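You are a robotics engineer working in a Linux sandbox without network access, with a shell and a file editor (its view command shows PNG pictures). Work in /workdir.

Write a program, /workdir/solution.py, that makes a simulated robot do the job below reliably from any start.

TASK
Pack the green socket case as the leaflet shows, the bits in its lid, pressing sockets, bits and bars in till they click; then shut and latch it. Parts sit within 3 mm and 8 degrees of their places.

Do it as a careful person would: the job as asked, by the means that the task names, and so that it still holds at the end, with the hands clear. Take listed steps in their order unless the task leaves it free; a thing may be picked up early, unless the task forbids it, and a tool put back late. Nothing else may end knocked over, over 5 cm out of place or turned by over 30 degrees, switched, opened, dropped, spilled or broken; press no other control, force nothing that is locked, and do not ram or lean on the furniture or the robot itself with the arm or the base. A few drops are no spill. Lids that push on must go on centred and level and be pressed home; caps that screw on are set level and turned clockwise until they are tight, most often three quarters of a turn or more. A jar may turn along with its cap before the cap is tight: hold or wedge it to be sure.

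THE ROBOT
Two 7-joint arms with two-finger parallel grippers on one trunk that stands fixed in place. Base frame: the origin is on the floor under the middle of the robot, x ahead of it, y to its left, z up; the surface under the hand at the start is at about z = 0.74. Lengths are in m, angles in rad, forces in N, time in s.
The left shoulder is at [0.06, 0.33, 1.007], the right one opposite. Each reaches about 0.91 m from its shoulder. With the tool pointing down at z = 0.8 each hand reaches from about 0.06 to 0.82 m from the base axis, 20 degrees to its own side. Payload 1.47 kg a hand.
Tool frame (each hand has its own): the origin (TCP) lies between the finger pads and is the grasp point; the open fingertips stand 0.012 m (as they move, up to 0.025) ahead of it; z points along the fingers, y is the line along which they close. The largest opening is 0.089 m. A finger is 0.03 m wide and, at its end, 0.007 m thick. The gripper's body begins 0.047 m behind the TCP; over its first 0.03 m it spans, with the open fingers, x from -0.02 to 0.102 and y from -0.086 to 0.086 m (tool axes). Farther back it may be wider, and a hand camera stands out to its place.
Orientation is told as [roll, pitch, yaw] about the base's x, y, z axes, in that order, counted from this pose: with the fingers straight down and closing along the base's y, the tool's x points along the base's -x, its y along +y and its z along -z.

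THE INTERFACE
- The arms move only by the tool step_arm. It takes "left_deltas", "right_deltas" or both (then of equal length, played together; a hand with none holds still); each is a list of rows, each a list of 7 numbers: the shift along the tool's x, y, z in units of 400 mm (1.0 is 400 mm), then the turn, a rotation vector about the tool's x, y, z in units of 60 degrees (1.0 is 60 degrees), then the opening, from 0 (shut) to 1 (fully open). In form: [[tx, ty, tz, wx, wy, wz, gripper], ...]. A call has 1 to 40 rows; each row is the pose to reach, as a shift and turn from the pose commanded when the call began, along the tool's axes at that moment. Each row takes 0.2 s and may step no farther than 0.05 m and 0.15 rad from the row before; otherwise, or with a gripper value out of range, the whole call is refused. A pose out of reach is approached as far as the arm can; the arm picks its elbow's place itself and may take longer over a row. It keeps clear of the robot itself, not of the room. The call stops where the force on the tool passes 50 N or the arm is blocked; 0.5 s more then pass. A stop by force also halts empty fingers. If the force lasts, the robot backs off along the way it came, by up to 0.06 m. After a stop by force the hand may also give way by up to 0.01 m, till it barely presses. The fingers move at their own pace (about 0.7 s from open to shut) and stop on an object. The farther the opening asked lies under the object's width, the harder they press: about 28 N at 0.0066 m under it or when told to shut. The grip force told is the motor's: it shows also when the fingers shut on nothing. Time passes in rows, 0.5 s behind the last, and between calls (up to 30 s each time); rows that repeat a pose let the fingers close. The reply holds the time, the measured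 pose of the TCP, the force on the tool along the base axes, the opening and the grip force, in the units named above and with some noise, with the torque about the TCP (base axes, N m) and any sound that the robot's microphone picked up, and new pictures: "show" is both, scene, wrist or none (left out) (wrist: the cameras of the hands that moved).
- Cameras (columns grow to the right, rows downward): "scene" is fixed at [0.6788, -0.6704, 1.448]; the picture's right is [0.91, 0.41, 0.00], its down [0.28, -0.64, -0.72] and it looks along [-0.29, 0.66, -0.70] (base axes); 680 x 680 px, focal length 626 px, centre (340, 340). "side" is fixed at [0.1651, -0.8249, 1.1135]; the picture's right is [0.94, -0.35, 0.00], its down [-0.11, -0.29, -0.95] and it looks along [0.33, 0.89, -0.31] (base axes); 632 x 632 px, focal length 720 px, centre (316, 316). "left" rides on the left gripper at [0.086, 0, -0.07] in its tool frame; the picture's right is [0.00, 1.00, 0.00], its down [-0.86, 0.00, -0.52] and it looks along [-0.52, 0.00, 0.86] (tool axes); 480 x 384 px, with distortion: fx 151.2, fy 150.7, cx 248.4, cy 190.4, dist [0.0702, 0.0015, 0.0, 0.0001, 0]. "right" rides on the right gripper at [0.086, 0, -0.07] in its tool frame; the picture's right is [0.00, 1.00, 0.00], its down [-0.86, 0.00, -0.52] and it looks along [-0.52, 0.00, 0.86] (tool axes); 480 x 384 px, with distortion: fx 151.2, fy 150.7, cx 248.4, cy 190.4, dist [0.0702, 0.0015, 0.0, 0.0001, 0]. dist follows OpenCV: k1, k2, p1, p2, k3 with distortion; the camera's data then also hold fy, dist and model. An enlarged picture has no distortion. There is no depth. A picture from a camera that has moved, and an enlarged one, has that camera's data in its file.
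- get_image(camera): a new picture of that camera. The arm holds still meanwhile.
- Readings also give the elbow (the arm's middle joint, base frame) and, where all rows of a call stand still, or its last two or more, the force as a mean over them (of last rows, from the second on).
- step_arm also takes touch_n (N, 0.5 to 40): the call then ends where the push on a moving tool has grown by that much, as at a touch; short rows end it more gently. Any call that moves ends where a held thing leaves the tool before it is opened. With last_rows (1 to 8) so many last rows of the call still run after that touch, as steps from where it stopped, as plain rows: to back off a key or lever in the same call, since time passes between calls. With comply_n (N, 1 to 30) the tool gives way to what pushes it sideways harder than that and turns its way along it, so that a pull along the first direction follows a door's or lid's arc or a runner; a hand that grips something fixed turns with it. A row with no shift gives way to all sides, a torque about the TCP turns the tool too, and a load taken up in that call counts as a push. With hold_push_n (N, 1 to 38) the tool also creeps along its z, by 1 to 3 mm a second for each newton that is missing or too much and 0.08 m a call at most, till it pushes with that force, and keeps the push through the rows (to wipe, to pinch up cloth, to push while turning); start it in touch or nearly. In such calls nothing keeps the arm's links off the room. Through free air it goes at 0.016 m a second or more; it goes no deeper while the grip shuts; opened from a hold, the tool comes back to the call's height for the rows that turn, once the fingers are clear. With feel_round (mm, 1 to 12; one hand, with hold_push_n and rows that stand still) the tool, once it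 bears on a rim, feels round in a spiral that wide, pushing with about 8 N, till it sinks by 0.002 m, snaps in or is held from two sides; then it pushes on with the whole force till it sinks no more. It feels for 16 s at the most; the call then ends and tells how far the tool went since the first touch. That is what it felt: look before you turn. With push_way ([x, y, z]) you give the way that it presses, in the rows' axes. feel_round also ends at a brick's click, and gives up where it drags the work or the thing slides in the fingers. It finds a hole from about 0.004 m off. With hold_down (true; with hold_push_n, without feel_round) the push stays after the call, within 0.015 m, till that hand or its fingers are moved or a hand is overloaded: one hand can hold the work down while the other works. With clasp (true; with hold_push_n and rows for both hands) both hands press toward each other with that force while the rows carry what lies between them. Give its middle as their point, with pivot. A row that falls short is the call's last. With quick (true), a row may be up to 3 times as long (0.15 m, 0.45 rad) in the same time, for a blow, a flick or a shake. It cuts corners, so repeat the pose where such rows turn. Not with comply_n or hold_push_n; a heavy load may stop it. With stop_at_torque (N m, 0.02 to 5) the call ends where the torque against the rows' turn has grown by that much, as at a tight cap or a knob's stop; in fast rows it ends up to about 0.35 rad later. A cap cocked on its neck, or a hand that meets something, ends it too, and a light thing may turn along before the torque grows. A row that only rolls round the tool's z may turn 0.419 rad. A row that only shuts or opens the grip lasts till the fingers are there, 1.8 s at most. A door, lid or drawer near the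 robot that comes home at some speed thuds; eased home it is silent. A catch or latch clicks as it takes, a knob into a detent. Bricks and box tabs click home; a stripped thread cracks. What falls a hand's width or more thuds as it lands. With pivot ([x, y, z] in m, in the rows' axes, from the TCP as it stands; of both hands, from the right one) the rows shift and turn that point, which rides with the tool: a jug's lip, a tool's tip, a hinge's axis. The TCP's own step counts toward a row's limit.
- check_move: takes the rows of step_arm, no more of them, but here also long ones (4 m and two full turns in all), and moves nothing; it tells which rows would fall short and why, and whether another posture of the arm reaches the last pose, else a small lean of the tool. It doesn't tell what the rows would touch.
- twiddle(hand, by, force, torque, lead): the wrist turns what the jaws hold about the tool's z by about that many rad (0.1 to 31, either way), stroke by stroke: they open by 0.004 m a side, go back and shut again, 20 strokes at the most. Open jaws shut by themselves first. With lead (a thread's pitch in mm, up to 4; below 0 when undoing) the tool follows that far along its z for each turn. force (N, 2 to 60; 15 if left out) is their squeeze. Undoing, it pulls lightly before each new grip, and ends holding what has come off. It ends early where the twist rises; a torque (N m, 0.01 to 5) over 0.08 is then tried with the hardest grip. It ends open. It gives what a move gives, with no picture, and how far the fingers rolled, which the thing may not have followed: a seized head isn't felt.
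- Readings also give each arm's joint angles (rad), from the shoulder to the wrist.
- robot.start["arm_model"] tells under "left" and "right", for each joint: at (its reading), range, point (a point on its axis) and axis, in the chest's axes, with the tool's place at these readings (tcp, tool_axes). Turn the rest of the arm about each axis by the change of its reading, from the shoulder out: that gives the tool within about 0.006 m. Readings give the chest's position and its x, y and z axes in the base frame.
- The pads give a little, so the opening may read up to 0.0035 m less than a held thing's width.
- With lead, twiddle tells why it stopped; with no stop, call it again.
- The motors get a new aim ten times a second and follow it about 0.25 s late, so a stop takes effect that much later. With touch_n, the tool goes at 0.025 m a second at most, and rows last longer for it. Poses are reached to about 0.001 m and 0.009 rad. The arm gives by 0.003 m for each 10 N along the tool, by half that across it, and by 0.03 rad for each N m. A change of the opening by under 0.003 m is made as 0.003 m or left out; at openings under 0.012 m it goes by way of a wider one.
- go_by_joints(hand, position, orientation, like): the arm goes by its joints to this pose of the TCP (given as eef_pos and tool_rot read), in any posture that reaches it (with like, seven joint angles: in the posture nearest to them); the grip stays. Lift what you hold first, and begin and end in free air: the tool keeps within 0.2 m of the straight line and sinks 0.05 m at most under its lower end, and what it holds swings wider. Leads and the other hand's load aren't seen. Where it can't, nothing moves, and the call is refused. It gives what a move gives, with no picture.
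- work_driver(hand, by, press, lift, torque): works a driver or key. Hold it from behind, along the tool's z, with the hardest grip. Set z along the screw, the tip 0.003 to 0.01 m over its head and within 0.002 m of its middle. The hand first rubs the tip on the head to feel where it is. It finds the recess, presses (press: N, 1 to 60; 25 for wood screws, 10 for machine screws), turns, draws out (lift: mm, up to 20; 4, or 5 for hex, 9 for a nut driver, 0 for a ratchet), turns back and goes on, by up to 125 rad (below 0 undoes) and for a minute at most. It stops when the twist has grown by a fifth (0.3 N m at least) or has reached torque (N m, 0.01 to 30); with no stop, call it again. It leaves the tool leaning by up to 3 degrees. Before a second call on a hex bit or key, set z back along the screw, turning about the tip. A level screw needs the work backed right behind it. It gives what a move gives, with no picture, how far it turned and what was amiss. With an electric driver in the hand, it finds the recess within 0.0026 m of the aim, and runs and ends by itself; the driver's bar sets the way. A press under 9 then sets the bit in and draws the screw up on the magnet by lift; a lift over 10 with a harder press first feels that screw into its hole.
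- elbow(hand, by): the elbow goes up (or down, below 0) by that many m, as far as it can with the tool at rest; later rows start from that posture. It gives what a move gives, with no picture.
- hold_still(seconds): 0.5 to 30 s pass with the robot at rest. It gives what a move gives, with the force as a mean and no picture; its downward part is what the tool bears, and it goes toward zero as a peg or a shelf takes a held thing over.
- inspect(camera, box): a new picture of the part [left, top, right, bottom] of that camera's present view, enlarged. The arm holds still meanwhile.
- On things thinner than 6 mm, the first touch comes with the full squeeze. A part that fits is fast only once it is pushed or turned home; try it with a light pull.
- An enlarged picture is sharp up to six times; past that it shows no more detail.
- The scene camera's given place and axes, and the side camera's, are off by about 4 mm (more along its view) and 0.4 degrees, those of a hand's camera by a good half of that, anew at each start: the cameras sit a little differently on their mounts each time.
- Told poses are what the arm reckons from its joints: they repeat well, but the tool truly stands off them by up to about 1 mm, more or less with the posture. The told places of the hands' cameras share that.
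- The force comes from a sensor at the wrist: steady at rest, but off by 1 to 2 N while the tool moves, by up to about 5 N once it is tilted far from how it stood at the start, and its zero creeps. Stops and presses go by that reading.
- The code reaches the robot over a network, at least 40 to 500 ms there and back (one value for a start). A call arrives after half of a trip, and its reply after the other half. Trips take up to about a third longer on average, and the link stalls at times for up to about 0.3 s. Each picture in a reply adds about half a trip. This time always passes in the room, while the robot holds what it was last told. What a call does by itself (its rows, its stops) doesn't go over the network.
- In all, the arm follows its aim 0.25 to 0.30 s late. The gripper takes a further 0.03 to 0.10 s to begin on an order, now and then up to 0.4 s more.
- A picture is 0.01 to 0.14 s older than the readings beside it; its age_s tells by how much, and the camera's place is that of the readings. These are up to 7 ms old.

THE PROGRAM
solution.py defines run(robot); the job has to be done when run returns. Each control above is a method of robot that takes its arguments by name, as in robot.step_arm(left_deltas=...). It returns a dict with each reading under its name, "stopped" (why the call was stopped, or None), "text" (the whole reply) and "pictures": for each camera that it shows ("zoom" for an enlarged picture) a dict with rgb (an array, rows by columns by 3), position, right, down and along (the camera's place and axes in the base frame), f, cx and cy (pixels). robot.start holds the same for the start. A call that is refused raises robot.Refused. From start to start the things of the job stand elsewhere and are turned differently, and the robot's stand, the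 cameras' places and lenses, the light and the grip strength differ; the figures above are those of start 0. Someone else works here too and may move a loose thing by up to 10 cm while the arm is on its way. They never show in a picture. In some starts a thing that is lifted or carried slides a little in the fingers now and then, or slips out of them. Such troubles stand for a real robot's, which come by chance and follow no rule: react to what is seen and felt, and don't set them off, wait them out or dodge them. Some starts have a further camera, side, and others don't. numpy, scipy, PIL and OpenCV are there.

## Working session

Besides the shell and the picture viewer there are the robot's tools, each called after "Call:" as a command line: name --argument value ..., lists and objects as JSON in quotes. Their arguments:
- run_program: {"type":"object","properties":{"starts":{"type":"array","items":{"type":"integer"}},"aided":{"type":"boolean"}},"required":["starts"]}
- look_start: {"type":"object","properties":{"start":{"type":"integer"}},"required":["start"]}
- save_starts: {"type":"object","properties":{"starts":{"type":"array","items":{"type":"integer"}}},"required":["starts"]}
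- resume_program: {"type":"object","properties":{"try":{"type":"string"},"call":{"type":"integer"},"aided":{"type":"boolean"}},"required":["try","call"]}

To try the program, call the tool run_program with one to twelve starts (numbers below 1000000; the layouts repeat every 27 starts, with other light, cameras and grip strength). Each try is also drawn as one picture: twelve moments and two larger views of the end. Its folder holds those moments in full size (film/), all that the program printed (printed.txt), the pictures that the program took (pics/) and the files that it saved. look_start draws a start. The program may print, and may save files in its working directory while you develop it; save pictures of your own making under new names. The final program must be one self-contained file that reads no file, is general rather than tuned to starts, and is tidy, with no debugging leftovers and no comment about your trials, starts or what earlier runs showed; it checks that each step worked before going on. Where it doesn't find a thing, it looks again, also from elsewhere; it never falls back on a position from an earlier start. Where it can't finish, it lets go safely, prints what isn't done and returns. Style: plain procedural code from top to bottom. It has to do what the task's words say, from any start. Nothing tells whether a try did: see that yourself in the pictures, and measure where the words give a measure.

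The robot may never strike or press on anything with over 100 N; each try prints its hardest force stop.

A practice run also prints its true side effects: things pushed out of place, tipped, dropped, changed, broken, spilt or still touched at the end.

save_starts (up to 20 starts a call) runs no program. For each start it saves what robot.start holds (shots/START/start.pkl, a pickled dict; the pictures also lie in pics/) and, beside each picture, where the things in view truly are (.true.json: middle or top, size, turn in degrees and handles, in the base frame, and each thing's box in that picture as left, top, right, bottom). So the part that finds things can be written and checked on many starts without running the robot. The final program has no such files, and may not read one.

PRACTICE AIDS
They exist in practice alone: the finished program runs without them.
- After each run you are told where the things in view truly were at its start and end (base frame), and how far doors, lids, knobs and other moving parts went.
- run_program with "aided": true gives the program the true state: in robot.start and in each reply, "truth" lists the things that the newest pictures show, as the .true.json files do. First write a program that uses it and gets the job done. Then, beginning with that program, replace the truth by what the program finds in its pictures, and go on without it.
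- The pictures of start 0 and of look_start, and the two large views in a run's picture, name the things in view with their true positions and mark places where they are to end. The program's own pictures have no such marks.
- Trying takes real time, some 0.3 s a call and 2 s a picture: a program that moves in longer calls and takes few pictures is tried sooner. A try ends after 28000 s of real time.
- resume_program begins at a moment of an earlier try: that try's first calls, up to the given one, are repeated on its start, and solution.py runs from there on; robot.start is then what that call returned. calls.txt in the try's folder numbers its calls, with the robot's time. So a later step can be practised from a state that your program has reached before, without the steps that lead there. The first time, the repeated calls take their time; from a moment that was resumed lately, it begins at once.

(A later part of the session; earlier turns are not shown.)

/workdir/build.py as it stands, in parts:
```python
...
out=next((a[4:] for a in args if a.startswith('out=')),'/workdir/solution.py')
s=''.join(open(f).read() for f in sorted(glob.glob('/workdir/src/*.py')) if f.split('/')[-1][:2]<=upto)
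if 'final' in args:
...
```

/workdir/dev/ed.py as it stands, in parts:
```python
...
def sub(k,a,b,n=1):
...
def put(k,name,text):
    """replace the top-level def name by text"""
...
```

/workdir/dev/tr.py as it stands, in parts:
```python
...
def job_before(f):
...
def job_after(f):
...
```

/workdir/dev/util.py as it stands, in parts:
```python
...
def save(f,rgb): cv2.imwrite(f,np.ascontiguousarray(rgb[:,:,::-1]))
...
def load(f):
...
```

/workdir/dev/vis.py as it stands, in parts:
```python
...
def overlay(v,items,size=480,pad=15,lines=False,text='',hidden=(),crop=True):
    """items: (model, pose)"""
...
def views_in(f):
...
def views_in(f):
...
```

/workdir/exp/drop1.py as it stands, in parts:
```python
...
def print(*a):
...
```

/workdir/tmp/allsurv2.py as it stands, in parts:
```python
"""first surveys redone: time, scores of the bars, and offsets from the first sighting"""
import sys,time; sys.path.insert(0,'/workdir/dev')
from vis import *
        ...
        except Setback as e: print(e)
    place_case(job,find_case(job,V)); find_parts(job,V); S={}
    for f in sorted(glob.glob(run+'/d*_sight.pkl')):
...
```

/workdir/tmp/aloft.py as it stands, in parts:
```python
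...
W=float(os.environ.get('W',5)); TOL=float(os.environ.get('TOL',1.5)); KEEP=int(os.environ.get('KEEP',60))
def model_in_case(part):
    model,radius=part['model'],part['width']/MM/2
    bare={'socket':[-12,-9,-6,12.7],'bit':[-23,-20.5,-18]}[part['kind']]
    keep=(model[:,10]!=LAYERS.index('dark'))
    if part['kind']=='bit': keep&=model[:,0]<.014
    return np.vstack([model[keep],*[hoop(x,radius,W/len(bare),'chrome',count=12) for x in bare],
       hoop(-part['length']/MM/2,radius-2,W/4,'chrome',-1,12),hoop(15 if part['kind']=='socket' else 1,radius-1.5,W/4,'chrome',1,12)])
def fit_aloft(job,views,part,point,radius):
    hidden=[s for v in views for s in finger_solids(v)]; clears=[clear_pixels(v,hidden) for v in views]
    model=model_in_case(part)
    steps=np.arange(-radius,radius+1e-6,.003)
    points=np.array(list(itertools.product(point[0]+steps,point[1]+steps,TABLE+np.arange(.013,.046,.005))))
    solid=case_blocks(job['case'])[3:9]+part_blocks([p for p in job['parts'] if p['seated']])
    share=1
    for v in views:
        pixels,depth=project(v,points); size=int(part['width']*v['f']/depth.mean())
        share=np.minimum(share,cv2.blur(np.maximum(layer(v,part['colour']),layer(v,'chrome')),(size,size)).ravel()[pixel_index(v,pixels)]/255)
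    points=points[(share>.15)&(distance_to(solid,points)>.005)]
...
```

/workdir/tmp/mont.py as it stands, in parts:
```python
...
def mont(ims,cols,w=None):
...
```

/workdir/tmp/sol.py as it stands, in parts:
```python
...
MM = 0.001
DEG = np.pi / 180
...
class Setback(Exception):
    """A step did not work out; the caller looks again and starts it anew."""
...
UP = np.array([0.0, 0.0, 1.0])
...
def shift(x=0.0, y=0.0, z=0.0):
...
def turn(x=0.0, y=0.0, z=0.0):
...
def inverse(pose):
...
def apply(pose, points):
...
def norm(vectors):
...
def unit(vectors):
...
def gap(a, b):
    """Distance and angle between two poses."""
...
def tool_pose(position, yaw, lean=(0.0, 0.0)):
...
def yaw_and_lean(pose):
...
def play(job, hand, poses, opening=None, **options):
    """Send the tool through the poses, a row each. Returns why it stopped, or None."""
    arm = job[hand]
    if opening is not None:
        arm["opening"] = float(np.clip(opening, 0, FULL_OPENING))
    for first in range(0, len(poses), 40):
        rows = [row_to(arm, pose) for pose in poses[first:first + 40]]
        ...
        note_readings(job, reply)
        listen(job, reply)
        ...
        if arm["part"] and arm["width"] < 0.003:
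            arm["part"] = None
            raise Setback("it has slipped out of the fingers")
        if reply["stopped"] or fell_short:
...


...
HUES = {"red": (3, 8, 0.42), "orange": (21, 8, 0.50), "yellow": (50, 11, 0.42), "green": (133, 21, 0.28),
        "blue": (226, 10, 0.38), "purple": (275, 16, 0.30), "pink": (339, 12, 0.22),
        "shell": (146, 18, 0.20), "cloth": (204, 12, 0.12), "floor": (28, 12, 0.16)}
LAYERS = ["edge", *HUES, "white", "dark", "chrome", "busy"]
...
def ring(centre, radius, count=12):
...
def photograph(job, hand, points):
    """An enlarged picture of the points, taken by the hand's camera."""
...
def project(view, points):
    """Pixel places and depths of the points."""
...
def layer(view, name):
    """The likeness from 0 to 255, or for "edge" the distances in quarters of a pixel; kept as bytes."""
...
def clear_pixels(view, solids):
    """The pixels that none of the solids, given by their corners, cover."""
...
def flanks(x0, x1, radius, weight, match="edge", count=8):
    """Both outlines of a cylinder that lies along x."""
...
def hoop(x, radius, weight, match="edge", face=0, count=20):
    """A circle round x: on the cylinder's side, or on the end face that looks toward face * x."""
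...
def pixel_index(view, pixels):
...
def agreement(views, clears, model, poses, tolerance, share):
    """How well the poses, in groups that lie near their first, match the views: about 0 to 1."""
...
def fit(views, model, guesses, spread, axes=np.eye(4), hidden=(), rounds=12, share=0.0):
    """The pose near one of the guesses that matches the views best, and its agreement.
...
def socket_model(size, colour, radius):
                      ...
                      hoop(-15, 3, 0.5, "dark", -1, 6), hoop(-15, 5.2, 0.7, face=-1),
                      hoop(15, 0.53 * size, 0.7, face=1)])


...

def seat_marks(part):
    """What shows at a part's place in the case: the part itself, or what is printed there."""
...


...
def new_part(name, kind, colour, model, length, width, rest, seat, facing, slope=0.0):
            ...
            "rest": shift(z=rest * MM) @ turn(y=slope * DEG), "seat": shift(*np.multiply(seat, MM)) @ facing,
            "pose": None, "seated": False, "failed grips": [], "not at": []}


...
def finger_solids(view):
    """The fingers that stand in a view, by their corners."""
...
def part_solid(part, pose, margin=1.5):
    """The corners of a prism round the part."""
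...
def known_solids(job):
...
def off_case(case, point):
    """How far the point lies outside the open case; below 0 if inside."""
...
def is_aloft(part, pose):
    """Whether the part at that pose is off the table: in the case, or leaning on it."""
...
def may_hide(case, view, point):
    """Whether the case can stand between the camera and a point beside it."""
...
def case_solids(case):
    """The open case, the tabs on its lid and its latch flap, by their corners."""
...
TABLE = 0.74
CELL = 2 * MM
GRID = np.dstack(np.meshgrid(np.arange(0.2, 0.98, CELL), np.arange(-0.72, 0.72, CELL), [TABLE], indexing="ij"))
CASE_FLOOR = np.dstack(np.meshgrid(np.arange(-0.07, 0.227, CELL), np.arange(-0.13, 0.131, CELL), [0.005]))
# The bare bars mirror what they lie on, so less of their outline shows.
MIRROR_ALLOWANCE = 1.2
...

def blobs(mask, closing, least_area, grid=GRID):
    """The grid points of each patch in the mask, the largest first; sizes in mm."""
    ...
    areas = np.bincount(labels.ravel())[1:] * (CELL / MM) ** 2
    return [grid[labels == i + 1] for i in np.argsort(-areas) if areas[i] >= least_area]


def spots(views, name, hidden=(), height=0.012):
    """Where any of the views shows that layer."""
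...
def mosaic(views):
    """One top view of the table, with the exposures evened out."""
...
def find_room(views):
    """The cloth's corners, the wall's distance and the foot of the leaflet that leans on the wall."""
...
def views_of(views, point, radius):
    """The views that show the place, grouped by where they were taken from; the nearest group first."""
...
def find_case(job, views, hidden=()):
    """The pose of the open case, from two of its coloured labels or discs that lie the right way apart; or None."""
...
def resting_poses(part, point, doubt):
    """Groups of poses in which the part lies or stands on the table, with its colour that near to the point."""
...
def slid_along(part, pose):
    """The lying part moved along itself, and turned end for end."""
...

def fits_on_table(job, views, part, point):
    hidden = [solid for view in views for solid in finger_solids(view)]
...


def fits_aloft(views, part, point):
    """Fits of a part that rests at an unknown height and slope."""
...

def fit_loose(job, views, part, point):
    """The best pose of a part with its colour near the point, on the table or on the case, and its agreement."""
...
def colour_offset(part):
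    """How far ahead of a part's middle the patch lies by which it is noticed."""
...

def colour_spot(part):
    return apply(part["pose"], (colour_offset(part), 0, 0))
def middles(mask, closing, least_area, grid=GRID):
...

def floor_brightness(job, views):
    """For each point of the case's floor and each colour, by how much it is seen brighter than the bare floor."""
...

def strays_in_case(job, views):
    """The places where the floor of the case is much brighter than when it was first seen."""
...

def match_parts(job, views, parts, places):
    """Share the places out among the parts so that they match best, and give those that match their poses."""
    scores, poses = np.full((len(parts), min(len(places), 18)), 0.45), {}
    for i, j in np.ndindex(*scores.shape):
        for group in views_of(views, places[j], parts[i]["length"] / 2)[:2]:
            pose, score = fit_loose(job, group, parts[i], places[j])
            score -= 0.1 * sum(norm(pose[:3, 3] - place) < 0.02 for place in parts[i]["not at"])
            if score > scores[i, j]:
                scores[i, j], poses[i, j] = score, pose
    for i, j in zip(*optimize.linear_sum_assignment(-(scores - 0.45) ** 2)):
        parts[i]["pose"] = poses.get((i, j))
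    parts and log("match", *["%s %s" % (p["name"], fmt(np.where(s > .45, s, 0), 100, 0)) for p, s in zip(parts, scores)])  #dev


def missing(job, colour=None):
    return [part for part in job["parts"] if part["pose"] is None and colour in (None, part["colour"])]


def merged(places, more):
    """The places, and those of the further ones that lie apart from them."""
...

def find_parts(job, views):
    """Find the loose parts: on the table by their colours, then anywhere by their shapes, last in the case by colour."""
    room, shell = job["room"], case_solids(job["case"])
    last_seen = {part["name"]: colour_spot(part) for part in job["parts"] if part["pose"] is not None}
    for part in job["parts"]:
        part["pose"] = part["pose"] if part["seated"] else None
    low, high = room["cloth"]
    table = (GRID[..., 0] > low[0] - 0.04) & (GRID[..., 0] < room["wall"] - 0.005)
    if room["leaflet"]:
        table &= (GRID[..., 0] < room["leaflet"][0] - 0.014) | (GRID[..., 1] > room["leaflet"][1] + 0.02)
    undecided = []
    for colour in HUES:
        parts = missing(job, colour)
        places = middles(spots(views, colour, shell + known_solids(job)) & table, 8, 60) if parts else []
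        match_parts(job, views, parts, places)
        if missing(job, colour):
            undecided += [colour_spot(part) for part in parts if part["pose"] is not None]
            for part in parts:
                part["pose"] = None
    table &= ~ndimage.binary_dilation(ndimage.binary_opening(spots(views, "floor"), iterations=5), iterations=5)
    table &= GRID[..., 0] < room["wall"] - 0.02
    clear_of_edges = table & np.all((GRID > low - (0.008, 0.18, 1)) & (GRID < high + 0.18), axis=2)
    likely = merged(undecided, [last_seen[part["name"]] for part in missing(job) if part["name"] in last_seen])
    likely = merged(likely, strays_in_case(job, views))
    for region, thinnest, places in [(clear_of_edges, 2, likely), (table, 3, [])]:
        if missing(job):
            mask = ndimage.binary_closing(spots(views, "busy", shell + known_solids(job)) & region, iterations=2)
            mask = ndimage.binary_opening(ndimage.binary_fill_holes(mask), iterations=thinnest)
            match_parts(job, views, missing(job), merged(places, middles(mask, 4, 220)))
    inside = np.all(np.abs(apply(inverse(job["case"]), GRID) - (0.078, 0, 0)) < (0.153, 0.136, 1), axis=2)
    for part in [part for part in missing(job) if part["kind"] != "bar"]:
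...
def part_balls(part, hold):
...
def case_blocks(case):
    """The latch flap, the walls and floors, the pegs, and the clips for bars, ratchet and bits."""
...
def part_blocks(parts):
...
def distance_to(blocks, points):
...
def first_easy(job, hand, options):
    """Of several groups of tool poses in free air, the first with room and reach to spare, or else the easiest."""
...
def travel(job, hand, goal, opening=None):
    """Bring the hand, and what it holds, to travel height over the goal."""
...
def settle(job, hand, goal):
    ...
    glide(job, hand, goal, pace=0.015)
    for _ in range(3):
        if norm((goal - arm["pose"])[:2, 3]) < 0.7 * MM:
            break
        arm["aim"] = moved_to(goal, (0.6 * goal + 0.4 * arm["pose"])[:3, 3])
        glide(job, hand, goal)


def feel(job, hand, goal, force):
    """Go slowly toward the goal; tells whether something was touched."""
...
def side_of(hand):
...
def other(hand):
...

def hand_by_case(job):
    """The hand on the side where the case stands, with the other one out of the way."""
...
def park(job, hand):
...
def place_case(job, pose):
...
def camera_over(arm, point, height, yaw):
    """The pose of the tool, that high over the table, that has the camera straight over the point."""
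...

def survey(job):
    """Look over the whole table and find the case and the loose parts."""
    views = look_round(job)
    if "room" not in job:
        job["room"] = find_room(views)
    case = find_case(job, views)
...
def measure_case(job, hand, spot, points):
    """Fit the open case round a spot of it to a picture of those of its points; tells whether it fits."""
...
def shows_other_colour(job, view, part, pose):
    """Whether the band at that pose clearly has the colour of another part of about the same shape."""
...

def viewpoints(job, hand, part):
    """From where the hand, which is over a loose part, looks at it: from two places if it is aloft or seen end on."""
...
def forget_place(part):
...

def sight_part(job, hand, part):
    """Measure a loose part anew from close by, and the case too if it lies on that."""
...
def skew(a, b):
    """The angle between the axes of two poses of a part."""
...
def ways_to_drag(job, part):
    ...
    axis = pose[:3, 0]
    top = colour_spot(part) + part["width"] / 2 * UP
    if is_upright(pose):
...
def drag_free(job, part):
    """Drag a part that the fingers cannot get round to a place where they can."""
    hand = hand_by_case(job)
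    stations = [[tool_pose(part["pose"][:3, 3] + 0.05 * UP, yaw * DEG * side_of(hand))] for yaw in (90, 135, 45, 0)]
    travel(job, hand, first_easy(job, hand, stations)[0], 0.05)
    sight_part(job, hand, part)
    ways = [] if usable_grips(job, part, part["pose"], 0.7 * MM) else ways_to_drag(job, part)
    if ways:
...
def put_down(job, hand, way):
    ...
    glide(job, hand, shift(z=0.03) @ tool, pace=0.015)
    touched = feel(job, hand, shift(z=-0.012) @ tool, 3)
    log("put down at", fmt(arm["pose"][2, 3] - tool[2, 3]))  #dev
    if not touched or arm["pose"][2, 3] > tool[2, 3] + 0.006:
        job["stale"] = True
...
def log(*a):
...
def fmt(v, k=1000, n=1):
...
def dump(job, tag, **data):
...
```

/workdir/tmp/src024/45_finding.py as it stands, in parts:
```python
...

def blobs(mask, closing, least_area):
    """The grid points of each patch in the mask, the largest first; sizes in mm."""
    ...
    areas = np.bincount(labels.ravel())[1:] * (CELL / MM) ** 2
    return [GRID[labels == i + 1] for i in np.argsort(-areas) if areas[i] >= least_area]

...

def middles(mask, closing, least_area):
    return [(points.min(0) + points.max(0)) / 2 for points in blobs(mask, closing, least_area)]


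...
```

View /workdir/tmp/s1.png

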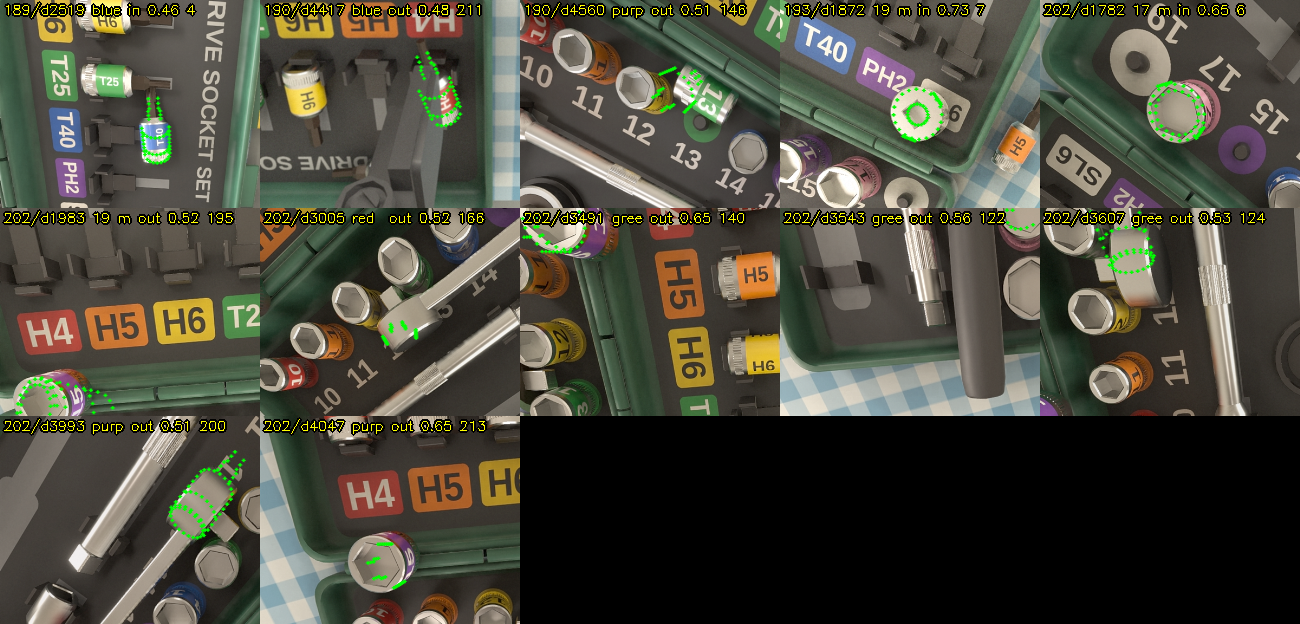

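```bash
cd /workdir && cp -r src src_030 && cat dev/ed.py && cat > tmp/e3.py <<'E'
import sys,re,glob; sys.path.insert(0,'/workdir/dev')
from ed import *
def cut(n,name):
    f=glob.glob(f'/workdir/src/{n}*')[0]; s=open(f).read()
    s2=re.sub(r'(?ms)^def %s\(.*?(?=^def |\Z)'%name,'',s); assert s2!=s,name; open(f,'w').write(s2)
for name in ('floor_brightness','strays_in_case','fit_loose','fits_aloft'): cut('45',name)
cut('55','viewpoints')
sub('45','''CASE_FLOOR = np.dstack(np.meshgrid(np.arange(-0.07, 0.227, CELL), np.arange(-0.13, 0.131, CELL), [0.005]))
''','')
sub('45','def blobs(mask, closing, least_area, grid=GRID):','def blobs(mask, closing, least_area):')
sub('45','return [grid[labels','return [GRID[labels')
put('45','middles','''def middles(mask, closing, least_area):
    return [(points.min(0) + points.max(0)) / 2 for points in blobs(mask, closing, least_area)]
''')
sub('40','''def seat_marks(part):''','''def model_in_case(part):
    """The part against the case's dark floor, where its bare metal stands out and its dark stretches don't."""
    model, radius, end = part["model"], part["width"] / MM / 2, part["length"] / MM / 2
    shown = model[:, 10] != LAYERS.index("dark")
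    if part["kind"] == "bar":
        bare = [flanks(2 - end, end - 2, 2, 6, "chrome", 12), flanks(2 - end, 16 - end, 6.5, 1.5, "chrome", 4)]
    elif part["kind"] == "ratchet":
        bare = [flanks(-70, 8, 1.5, 5, "chrome", 12)]
    else:
        places, front = ((-12, -9, -6, 12.7), 15) if part["kind"] == "socket" else ((-23, -20.5, -18), 1)
        bare = [hoop(x, radius, 5 / len(places), "chrome", count=12) for x in places]
        bare += [hoop(-end, radius - 2, 1.25, "chrome", -1, 12), hoop(front, radius - 1.5, 1.25, "chrome", 1, 12)]
        shown &= model[:, 0] < (front + 13) * MM
    return np.vstack([model[shown], *bare])


def seat_marks(part):''')
sub('40','''"pose": None, "seated": False, "failed grips": [], "not at": []}''','''"pose": None, "score": 0, "last at": None, "seated": False, "failed grips": [], "not at": []}''')
put('45','fits_on_table','''def best_of(fits, point):
    return max(fits, key=lambda found: found[1], default=(shift(*point), 0))


def fixed_blocks(job):
    """The case's walls and floors and the seated parts."""
    return case_blocks(job["case"])[3:9] + part_blocks([part for part in job["parts"] if part["seated"]])


def runs_through(blocks, part, pose):
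    return distance_to(blocks, part_balls(part, pose)[:, :3]).min() < 0.001


def fit_on_table(job, views, part, point):
    """The best pose of a part that rests on the table with its colour near the point, and its agreement."""
    hidden = [solid for view in views for solid in finger_solids(view)]
    behind_case = any(may_hide(job["case"], view, point) for view in views)
    tucked_in = behind_case and off_case(job["case"], point) < 0.04
    hidden += case_solids(job["case"]) if behind_case else []
    doubt = 0 if part["colour"] != "white" else 0.4 * part["length"] if tucked_in else 0.008
    options = {"spread": (4, 4, 0, 0, 0, 7), "hidden": hidden, "share": 0.5 if tucked_in else 0.8}
    fits = [fit(views, part["model"], poses, **options) for poses in resting_poses(part, point, doubt)]
    if part["kind"] == "bar" and fits[0][1] > 0.25:
        fits.append(fit(views, part["model"], slid_along(part, fits[0][0]), **options))
    pose, score = best_of([found for found in fits if not runs_through(fixed_blocks(job), part, found[0])], point)
    return pose, score * (MIRROR_ALLOWANCE if part["kind"] == "bar" else 1)


def attitudes(part):
    """Evenly spread ways in which the part may be turned about its colour spot when it rests on other things."""
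    step, lowest, highest = {"socket": (18, -90, 90), "bit": (18, -54, 90)}.get(part["kind"], (5, -15, 15))
    if part["name"] == "short bar":
        step, lowest, highest = 10, -40, 90
    return np.array([turn(z=yaw) @ turn(y=-slope) @ shift(-colour_offset(part))
                     for slope in np.arange(lowest, highest + 1, step) * DEG
                     for yaw in np.linspace(0, 2 * np.pi, max(round(360 * np.cos(slope) / step), 1), endpoint=False)])


def fit_aloft(job, views, part, point, doubt):
    """The best pose of a part that rests in or on the case with its colour that near to the point, and its agreement."""
    model, blocks, steps = model_in_case(part), fixed_blocks(job), np.arange(-doubt, doubt + MM, 0.003)
    hidden = [solid for view in views for solid in finger_solids(view)]
    places = np.array(list(itertools.product(point[0] + steps, point[1] + steps, TABLE + np.arange(13, 46, 5) * MM)))
    likely = distance_to(blocks, places) > 0.005
    for view in views:
        pixels, depth = project(view, places)
        size = int(part["width"] * view["f"] / depth.mean()) + 1
        shown = cv2.blur(np.maximum(layer(view, part["colour"]), layer(view, "chrome")), (size, size))
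        likely &= shown.ravel()[pixel_index(view, pixels)] > 38
    if not likely.any():
        return best_of([], point)
    places, rough = np.vstack([places[likely].mean(0), places[likely]]), []
    clears, share = [clear_pixels(view, hidden) for view in views], 0.6 * len(views)
    for attitude in attitudes(part):
        poses = np.repeat(attitude[None], len(places), axis=0)
        poses[:, :3, 3] += places
        scores = agreement(views, clears, model[::2], poses[None], 1.5 * MM, share)[0]
        rough.append((poses[scores.argmax()], scores.max()))
    guesses = [pose for pose, _ in sorted(rough, key=lambda found: -found[1])]
    spread = (1.5, 1.5, 2.5, *[min(5, 0.25 / part["length"])] * 3)
    fits = [fit(views, model, guesses[first:60:4], spread, hidden=hidden, rounds=14, share=share) for first in range(4)]
    return best_of([found for found in fits if distance_to(blocks, colour_spot(part, found[0])) > 0.004], point)
''')
put('45','colour_spot','''def colour_spot(part, pose):
    return apply(pose, (colour_offset(part), 0, 0))
''')
put('45','match_parts','''def match_parts(job, views, parts, places):
    """Share the places out among the parts so that they match best, and give those that match their poses."""
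    scores, poses = np.full((len(parts), min(len(places), 18)), 0.45), {}
    for i, j in np.ndindex(*scores.shape):
        for group in views_of(views, places[j], parts[i]["length"] / 2)[:2]:
            pose, score = fit_on_table(job, group, parts[i], places[j])
            score -= 0.1 * sum(norm(pose[:3, 3] - place) < 0.02 for place in parts[i]["not at"])
            if score > scores[i, j]:
                scores[i, j], poses[i, j] = score, pose
    parts and log("match", *["%s %s" % (p["name"], fmt(np.where(s > .45, s, 0), 100, 0)) for p, s in zip(parts, scores)])  #dev
    while poses:
        i, j = max(zip(*optimize.linear_sum_assignment(-(scores - 0.45) ** 2)), key=lambda pair: scores[pair])
        parts[i]["pose"], parts[i]["score"] = poses[i, j], scores[i, j]
        for pair, pose in list(poses.items()):
            if pair[0] == i or runs_through(part_blocks([parts[i]]), parts[pair[0]], pose):
                scores[pair] = 0.45
                del poses[pair]
''')
put('45','find_parts','''def find_parts(job, views):
    """Find the parts that lie on the table: by their colours, then the rest by their shapes."""
    room, shell = job["room"], case_solids(job["case"])
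    for part in job["parts"]:
        if part["pose"] is not None and not part["seated"]:
            part["last at"], part["pose"] = colour_spot(part, part["pose"]), None
    low, high = room["cloth"]
    table = (GRID[..., 0] > low[0] - 0.04) & (GRID[..., 0] < room["wall"] - 0.005)
    if room["leaflet"]:
        table &= (GRID[..., 0] < room["leaflet"][0] - 0.014) | (GRID[..., 1] > room["leaflet"][1] + 0.02)
    undecided = []
    for colour in HUES:
        parts = missing(job, colour)
        places = middles(spots(views, colour, shell + known_solids(job)) & table, 8, 60) if parts else []
        match_parts(job, views, parts, places)
        if missing(job, colour):
            undecided += [colour_spot(part, part["pose"]) for part in parts if part["pose"] is not None]
            for part in parts:
                part["pose"] = None
    table &= ~ndimage.binary_dilation(ndimage.binary_opening(spots(views, "floor"), iterations=5), iterations=5)
    table &= GRID[..., 0] < room["wall"] - 0.02
    clear_of_edges = table & np.all((GRID > low - (0.008, 0.18, 1)) & (GRID < high + 0.18), axis=2)
    likely = merged(undecided, [part["last at"] for part in missing(job) if part["last at"] is not None])
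    for region, thinnest, places in [(clear_of_edges, 2, likely), (table, 3, [])]:
        if missing(job):
            mask = ndimage.binary_closing(spots(views, "busy", shell + known_solids(job)) & region, iterations=2)
            mask = ndimage.binary_opening(ndimage.binary_fill_holes(mask), iterations=thinnest)
            places = [place for place in merged(places, middles(mask, 4, 220)) if off_case(job["case"], place) > -0.005]
            match_parts(job, views, missing(job), places)
''')
put('55','sight_part','''def look_closely(job, hand, points):
    """Two pictures of the points from above, one from either side."""
    arm, middle, views = job[hand], np.mean(points, axis=0), []
    yaws = [yaw_and_lean(arm["aim"])[0], 90 * DEG * side_of(hand), 135 * DEG * side_of(hand)]
    stations = [camera_over(arm, middle - (back, 0, 0), 0.11, yaw) for back in (0, 0.03, 0.06, 0.1) for yaw in yaws]
    for tool in first_easy(job, hand, [[each @ shift(y=0.04), each @ shift(y=-0.04)] for each in stations]):
        travel(job, hand, tool)
        views.append(photograph(job, hand, points))
    return views


def identified(job, views, part, fits):
    """The best of the fits in which the part does not show another part's colour."""
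    return best_of([(pose, score) for pose, score in fits
                    if not any(shows_other_colour(job, view, part, pose) for view in views)], fits[0][0][:3, 3])


def examine(job, hand, part):
    """Measure a loose part anew from two places above it, and the case too if it lies in that."""
    point = colour_spot(part, part["pose"])
    views, outside = look_closely(job, hand, part_solid(part, part["pose"], 22)), off_case(job["case"], point)
    if outside < 0:
        spot = apply(inverse(job["case"]), point) * (1, 1, 0)
        measure_case(job, hand, spot, ring(spot, 0.08))
    fits = [fit_on_table(job, views, part, point) if outside > -0.005 else best_of([], point)]
    if outside < part["length"] / 2 and fits[0][1] < 0.55:
        pose, score = fit_aloft(job, views, part, point, 0.012 + part["length"] / 8)
        fits += [(pose, score)] if score > fits[0][1] + 0.1 else []
    pose, score = identified(job, views, part, fits)
    log("sight", part["name"], fmt((pose - part["pose"])[:3, 3]), "%.1f deg %.2f close" % (skew(pose, part["pose"]) / DEG, score))  #dev
    dump(job, "sight", view=views[0], views=views[1:], name=part["name"], pose=pose, score=score, guess=part["pose"], case=job["case"], truth=job["robot"].truth)  #dev
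    if score < 0.45:
        forget_place(part)
        raise Setback(f"the {part['name']} is not where it was")
    part["pose"] = pose


def sight_part(job, hand, part):
    """Measure a loose part anew from where the hand is, or from above if it does not show well from there."""
    over, pose, score = job[hand]["aim"], part["pose"], 0
    end_on = abs(unit((over @ job[hand]["mount"] - pose)[:3, 3]) @ pose[:3, 0]) > np.cos(20 * DEG)
    if not end_on and not is_aloft(part, pose):
        views = [photograph(job, hand, part_solid(part, pose, 22))]
        pose, score = identified(job, views, part, [fit_on_table(job, views, part, colour_spot(part, pose))])
        log("sight", part["name"], fmt((pose - part["pose"])[:3, 3]), "%.1f deg %.2f" % (skew(pose, part["pose"]) / DEG, score))  #dev
        dump(job, "sight", view=views[0], views=views[1:], name=part["name"], pose=pose, score=score, guess=part["pose"], case=job["case"], truth=job["robot"].truth)  #dev
    if score > 0.52:
        part["pose"] = pose
    else:
        examine(job, hand, part)
        travel(job, hand, over)


def search_case(job, part):
    """Look for a part in the case from close by, patch by patch, beginning where it was last."""
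    hand, case, pitch = hand_by_case(job), job["case"], max(0.062, 0.6 * part["length"])
    last = (case @ part["seat"])[:3, 3] if part["last at"] is None else part["last at"]
    xs, ys = (np.linspace(low, high, 2 * round((high - low) / pitch) + 1)[1::2]
              for low, high in [(-0.08, 0.236), (-0.14, 0.14)])
    patches = sorted(apply(case, list(itertools.product(xs, ys, [0.02]))), key=lambda patch: norm(patch - last))
    best = 0.5 if part["pose"] is None else 0.55
    for point in patches:
        views = look_closely(job, hand, ring(point, 0.7 * pitch + part["length"] / 2))
        pose, score = identified(job, views, part, [fit_aloft(job, views, part, point, 0.62 * pitch)])
        log("search", part["name"], fmt(apply(inverse(case), point), n=0), fmt(apply(inverse(case), pose[:3, 3]), n=0), "%.2f" % score)  #dev
        dump(job, "search", view=views[0], views=views[1:], name=part["name"], pose=pose, score=score, guess=shift(*point), case=case, truth=job["robot"].truth)  #dev
        score -= 0.1 * sum(norm(pose[:3, 3] - place) < 0.02 for place in part["not at"])
        if score > best:
            part["pose"], best = pose, score
        if best > 0.6:
            break
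''')
sub('70','''    hand = hand_by_case(job)
    stations = [[tool_pose(part["pose"][:3, 3] + 0.05 * UP, yaw * DEG * side_of(hand))] for yaw in (90, 135, 45, 0)]
    travel(job, hand, first_easy(job, hand, stations)[0], 0.05)
    sight_part(job, hand, part)
''','''    examine(job, hand_by(job, part["pose"]), part)
''')
sub('70','colour_spot(part) + part','colour_spot(part, pose) + part')
put('50','hand_by_case','''def hand_by(job, pose):
    """The hand on the side where the pose lies, with the other one out of the way."""
    hand = "left" if pose[1, 3] > 0 else "right"
    park(job, other(hand))
    return hand
''')
for f in glob.glob('/workdir/src/*.py'):
    s=open(f).read(); open(f,'w').write(s.replace('hand_by_case(job)','hand_by(job, job["case"])'))
sub('20','''            arm["part"] = None
            raise''','''            arm["part"]["last at"], arm["part"] = arm["pose"][:3, 3], None
            raise''')
sub('90','''                survey(job)
            if part["pose"] is None:
''','''                survey(job)
                if part["pose"] is None or part["score"] < 0.55:
                    search_case(job, part)
            if part["pose"] is None:
''')
sub('70','''    touched = feel(job, hand, shift(z=-0.012) @ tool, 3)
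    log("put down at", fmt(arm["pose"][2, 3] - tool[2, 3]))  #dev
''','''    for _ in range(3):
        touched = feel(job, hand, shift(z=-0.012) @ tool, 3.5)
        log("put down at", fmt(arm["pose"][2, 3] - tool[2, 3]))  #dev
        if arm["pose"][2, 3] < tool[2, 3] + 0.003:
            break
''')
E
python3 tmp/e3.py && python3 build.py && timeout 100 python3 dev/check.py; cat tmp/allsurv2.py
```

```text
import re,glob
def F(k): return glob.glob('/workdir/src/%s*'%k)[0]
def sub(k,a,b,n=1):
    f=F(k); s=open(f).read(); assert a in s,(f,a); open(f,'w').write(s.replace(a,b) if n==0 else s.replace(a,b,n))
def put(k,name,text):
    """replace the top-level def name by text"""
    f=F(k); s=open(f).read(); m=re.search(r'^def %s\(.*?(?=\n\n\n|\n?\Z)'%name,s,re.S|re.M); assert m,(f,name)
    t=s[:m.start()]+text.strip('\n')+s[m.end():]
    if not text.strip(): t=s[:m.start()].rstrip('\n')+s[m.end():]
    open(f,'w').write(t)
2327 lines
checked
"""first surveys redone: time, scores of the bars, and offsets from the first sighting"""
import sys,time; sys.path.insert(0,'/workdir/dev')
from vis import *
L=[]; sol.log=lambda *a: L.extend(x for x in a[1:] if a[0]=='match' and 'bar' in x)
for run in sorted(sum((glob.glob('/workdir/runs/'+g) for g in sys.argv[1:]),[])):
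    fs=sorted(glob.glob(run+'/d*_survey.pkl')); job=state(run+'/k0000.pkl'); L.clear(); t=time.time()
    for f in fs:
        d,V=views_in(f)
        try: job['room']=find_room(V); break
        except Setback as e: print(e)
    place_case(job,find_case(job,V)); find_parts(job,V); S={}
    for f in sorted(glob.glob(run+'/d*_sight.pkl')):
        d=pickle.load(open(f,'rb'))
        if d['score']>.5: S.setdefault(d['name'],d['pose'])
    bad=[(p['name'],None if p['pose'] is None else (round(gap(p['pose'],S[p['name']])[0]*1000),round(skew(p['pose'],S[p['name']])/DEG),is_aloft(p,p['pose']))) for p in job['parts'] if p['pose'] is None or p['name'] in S and (gap(p['pose'],S[p['name']])[0]>.006 or skew(p['pose'],S[p['name']])>.2 or is_aloft(p,p['pose']))]
    print(run[-3:],'%.0fs'%(time.time()-t),L,bad,flush=True)
```

```bash
cd /workdir && cat > dev/allsurv.py <<'E'
"""allsurv.py k n GLOB..: all surveys redone and compared with the next good sighting"""
import sys,time; sys.path.insert(0,'/workdir/dev')
from tr import *
L=[]; sol.log=lambda *a: L.append(a)
if os.environ.get('X'): exec(os.environ['X'])
k,n=map(int,sys.argv[1:3]); out=[]
for run in sorted(sum((glob.glob('/workdir/runs/'+g) for g in sys.argv[3:]),[]))[k::n]:
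    S=[]
    for f in sorted(glob.glob(run+'/d*_sight.pkl')):
        d=pickle.load(open(f,'rb'))
        if d['score']>.52: S.append((f,d['name'],d['pose']))
    for f in sorted(glob.glob(run+'/d*_survey.pkl'))[:6]:
        d,V=views_in(f); job=job_before(f); t=time.time(); L.clear()
        if 'room' not in job: job['room']=find_room(V[:24])
        for p in job['parts']: p.setdefault('last at',None); p['not at']=[]
        place_case(job,job_after(f)['case']) if 0 else place_case(job,find_case(job,V[:24])); find_parts(job,V); bad=[]
        for p in job['parts']:
            s=next((s[2] for s in S if s[0]>f and s[1]==p['name']),None)
            if p['seated'] or s is None or is_aloft(p,s): continue
            if p['pose'] is None: bad.append(p['name']+' None')
            elif gap(p['pose'],s)[0]>.012: bad.append('%s %d %.2f'%(p['name'],gap(p['pose'],s)[0]*1000,p['score']))
            else: out.append((p['name'],p['score']))
        if bad: print(f[-20:-11],'%.0fs'%(time.time()-t),bad,flush=True)
for name in dict(out): 
    a=np.percentile([s for n_,s in out if n_==name],[0,10,50])
    if a[0]<.53: print(name,a)
E
(timeout 570 python3 dev/allsurv.py 0 2 '030*' > tmp/a0.txt 2>&1 & sleep 2; timeout 570 python3 dev/allsurv.py 1 2 '030*' > tmp/a1.txt 2>&1; wait); cat tmp/a0.txt tmp/a1.txt
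```

```text
218/d0320 22s ['19 mm socket 307 0.54']
10 mm socket [0.49 0.54 0.61]
14 mm socket [0.5  0.55 0.62]
15 mm socket [0.51 0.54 0.61]
long bar [0.5  0.58 0.68]
217/d0157 24s ['19 mm socket 346 0.50']
219/d0046 24s ['12 mm socket 49 0.81']
221/d0042 29s ['short bar 236 0.73']
221/d0443 24s ['19 mm socket 400 0.72']
221/d0559 19s ['short bar 266 0.58']
223/d0043 29s ['19 mm socket 443 0.48', 'long bar 292 0.75', 'short bar 30 0.63']
223/d0300 33s ['long bar 403 0.74']
223/d0367 36s ['long bar 403 0.72']
223/d0538 24s ['long bar 396 0.48']
223/d0591 34s ['long bar 295 0.59']
223/d0644 36s ['long bar 393 0.60']
225/d0697 13s ['short bar 278 0.58']
short bar [0.51 0.56 0.64]
```

```bash
cd /workdir && cat > dev/sv.py <<'E'
"""sv.py RUN:call:name ... : found pose and later sighted pose in the survey"""
import sys,time; sys.path.insert(0,'/workdir/dev')
from tr import *
sol.log=lambda *a: 0
ims=[]; real=sol.match_parts; seen=[]
def spy(job,views,parts,places):
    seen.extend(places if len(parts) and parts[-1]['colour']=='white' else []); real(job,views,parts,places)
sol.match_parts=spy
for a in sys.argv[1:]:
    run,c,name=a.split(':'); f=sorted(glob.glob(f'/workdir/runs/*{run}/d{int(c):04d}_survey.pkl'))[-1]; seen.clear()
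    d,V=views_in(f); job=job_before(f)
    if 'room' not in job: job['room']=find_room(V[:24])
    for p in job['parts']: p.setdefault('last at',None); p['not at']=[]
    place_case(job,find_case(job,V[:24])); find_parts(job,V); p=next(p for p in job['parts'] if name in p['name'])
    s=next(e['pose'] for e in (pickle.load(open(g,'rb')) for g in sorted(glob.glob(os.path.dirname(f)+'/d*_sight.pkl')) if g>f) if e['name']==p['name'] and e['score']>.52)
    for tag,q in (('found',p['pose']),('later',s)):
        if q is None: q=s
        r=[(fit_on_table(job,g,p,colour_spot(p,q)),g) for g in views_of(V,q[:3,3],p['length']/2)[:2]]; (pose,sc),g=max(r,key=lambda x:x[0][1])
        v=min(g,key=lambda v:norm(project(v,q[None,:3,3])[0][0]-(240,192)))
        ims.append(overlay(v,[(p['model'],pose)],215,pad=40,text='%s %s %.2f d%d'%(run+':'+c,tag,sc,min([norm((x-q[:3,3])[:2]) for x in seen]+[1])*1000)))
save('/workdir/tmp/s1.png',mont(ims,6,215))
E
timeout 570 python3 dev/sv.py 218:320:19 217:157:19 221:42:short 221:443:19 221:559:short 223:43:19 223:43:long 223:538:long 225:697:short
```

```text
(no output)
```

View /workdir/tmp/s1.png

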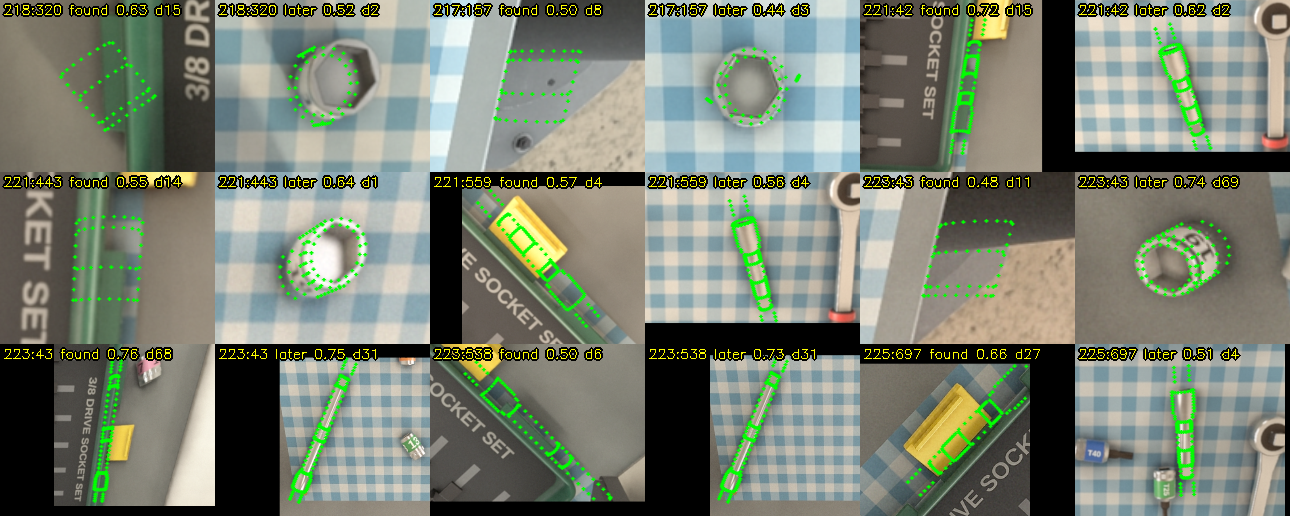

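```bash
cd /workdir && cat > tmp/busy.py <<'E'
import sys,time; sys.path.insert(0,'/workdir/dev')
from tr import *
sol.log=lambda *a: 0
ims=[]
for a in sys.argv[1:]:
    run,c=a.split(':'); f=sorted(glob.glob(f'/workdir/runs/*{run}/d{int(c):04d}_survey.pkl'))[-1]
    d,V=views_in(f); job=job_before(f); job['room']=find_room(V[:24]); M=[]; real=sol.middles
    def spy(mask,a,b):
        if a==4: M.append(mask)
        return real(mask,a,b)
    sol.middles=spy
    for p in job['parts']: p.setdefault('last at',None); p['not at']=[]
    place_case(job,find_case(job,V[:24])); find_parts(job,V); sol.middles=real; print(job['room'])
    im=np.uint8(255*(mosaic(V[:24])['rgb']/255)**.7); b=spots(V,'busy',case_solids(job['case']))
    im[b]=im[b]//2+np.uint8([127,0,0]); e=M[0]^ndimage.binary_erosion(M[0]); im[e]=(255,255,0)
    ims.append(np.ascontiguousarray(im[::-1,::-1][60:350,40:680]))
cv2.imwrite('/workdir/tmp/s1.png',np.hstack(ims)[...,::-1])
E
timeout 300 python3 tmp/busy.py 223:43 221:42
```

```text
{'cloth': (array([ 0.32, -0.48,  0.74]), array([0.68, 0.28, 0.74])), 'wall': np.float64(0.8020000000000005), 'leaflet': (np.float64(0.6780000000000004), np.float64(-0.26199999999999957))}
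{'cloth': (array([ 0.27, -0.38,  0.74]), array([0.63, 0.38, 0.74])), 'wall': np.float64(0.7480000000000004), 'leaflet': (np.float64(0.6280000000000003), np.float64(-0.16399999999999948))}
```

View /workdir/tmp/s1.png

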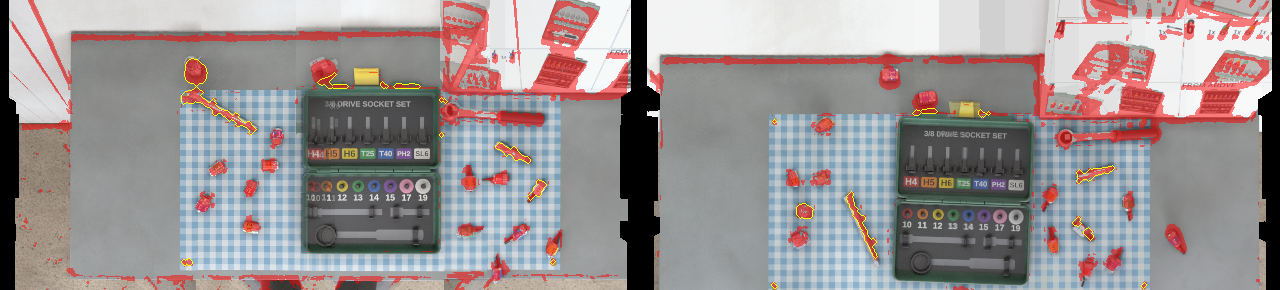

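```bash
cd /workdir && cat > tmp/e4.py <<'E'
import sys,re,glob; sys.path.insert(0,'/workdir/dev')
from ed import *
put('45','middles','''def middles(mask, closing, least_area):
    return [points[norm(points - (points.min(0) + points.max(0)) / 2).argmin()]
            for points in blobs(mask, closing, least_area)]
''')
sub('45','''    doubt = 0 if part["colour"] != "white" else 0.4 * part["length"] if tucked_in else 0.008
    options = {"spread": (4, 4, 0, 0, 0, 7), "hidden": hidden, "share": 0.5 if tucked_in else 0.8}''',
'''    doubt = (0.4 if tucked_in else 0.18) * part["length"] if part["colour"] == "white" else 0
    options = {"spread": (4, 4, 0, 0, 0, 7), "hidden": hidden, "share": 0.7 if tucked_in else 0.8}''')
put('45','match_parts','''def match_parts(job, views, parts, places, least):
    """Share the places out among the parts so that they match best; those that match that well get their poses."""
    merits, poses = np.zeros((len(parts), min(len(places), 18))), {}
    for i, j in np.ndindex(*merits.shape):
        for group in views_of(views, places[j], parts[i]["length"] / 2)[:2]:
            pose, score = fit_on_table(job, group, parts[i], places[j])
            if score - mistrust(parts[i], pose) - least > merits[i, j]:
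                merits[i, j], poses[i, j] = score - mistrust(parts[i], pose) - least, pose
    parts and log("match", *["%s %s" % (p["name"], fmt(np.where(s > 0, s + least, 0), 100, 0)) for p, s in zip(parts, merits)])  #dev
    while poses:
        i, j = max(zip(*optimize.linear_sum_assignment(-merits ** 2)), key=lambda pair: merits[pair])
        parts[i]["pose"], parts[i]["score"] = poses[i, j], least + merits[i, j]
        for pair, pose in list(poses.items()):
            if pair[0] == i or runs_through(part_blocks([parts[i]]), parts[pair[0]], pose):
                merits[pair] = 0
                del poses[pair]
''')
sub('45','def match_parts(','''def mistrust(part, pose):
    """How much less a match counts where the part has been sought in vain."""
    return 0.12 * sum(norm(pose[:3, 3] - place) < max(0.02, part["length"] / 2) for place in part["not at"])


def match_parts(''')
sub('55','''        score -= 0.1 * sum(norm(pose[:3, 3] - place) < 0.02 for place in part["not at"])
        if score > best:
            part["pose"], best = pose, score
''','''        if score - mistrust(part, pose) > best:
            part["pose"], best = pose, score - mistrust(part, pose)
''')
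sub('45','        match_parts(job, views, parts, places)\n','        match_parts(job, views, parts, places, 0.45)\n')
sub('45','''    for region, thinnest, places in [(clear_of_edges, 2, likely), (table, 3, [])]:''','''    for region, thinnest, least in [(clear_of_edges, 2, 0.52), (clear_of_edges, 2, 0.45), (table, 3, 0.38)]:''')
sub('45','merged(places, middles(mask, 4, 220))','merged(likely, middles(mask, 4, 220))')
sub('45','match_parts(job, views, missing(job), places)','match_parts(job, views, missing(job), places, least)')
sub('40','''                      hoop(15, 0.53 * size, 0.7, face=1)])''','''                      hoop(15, 0.53 * size, 0.7, face=1), hoop(15, radius - 1.5, -2, "cloth", 1, 12)])''')
sub('30','"blue": (226, 10, 0.38)','"blue": (227, 10, 0.3)')
E
python3 tmp/e4.py; sed -i 's/def spy(job,views,parts,places):/def spy(job,views,parts,places,least):/; s/real(job,views,parts,places)/real(job,views,parts,places,least)/' dev/sv.py
(timeout 1500 python3 dev/allsurv.py 0 2 '030*' '027*' '024*' > tmp/a0.txt 2>&1 & sleep 2; timeout 1500 python3 dev/allsurv.py 1 2 '030*' '027*' '024*' > tmp/a1.txt 2>&1; wait); cat tmp/a0.txt tmp/a1.txt
```

```text
Still running in the background as job /tmp/bash_jobs.1000/bd7b6d88639c (pid 24496).
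```

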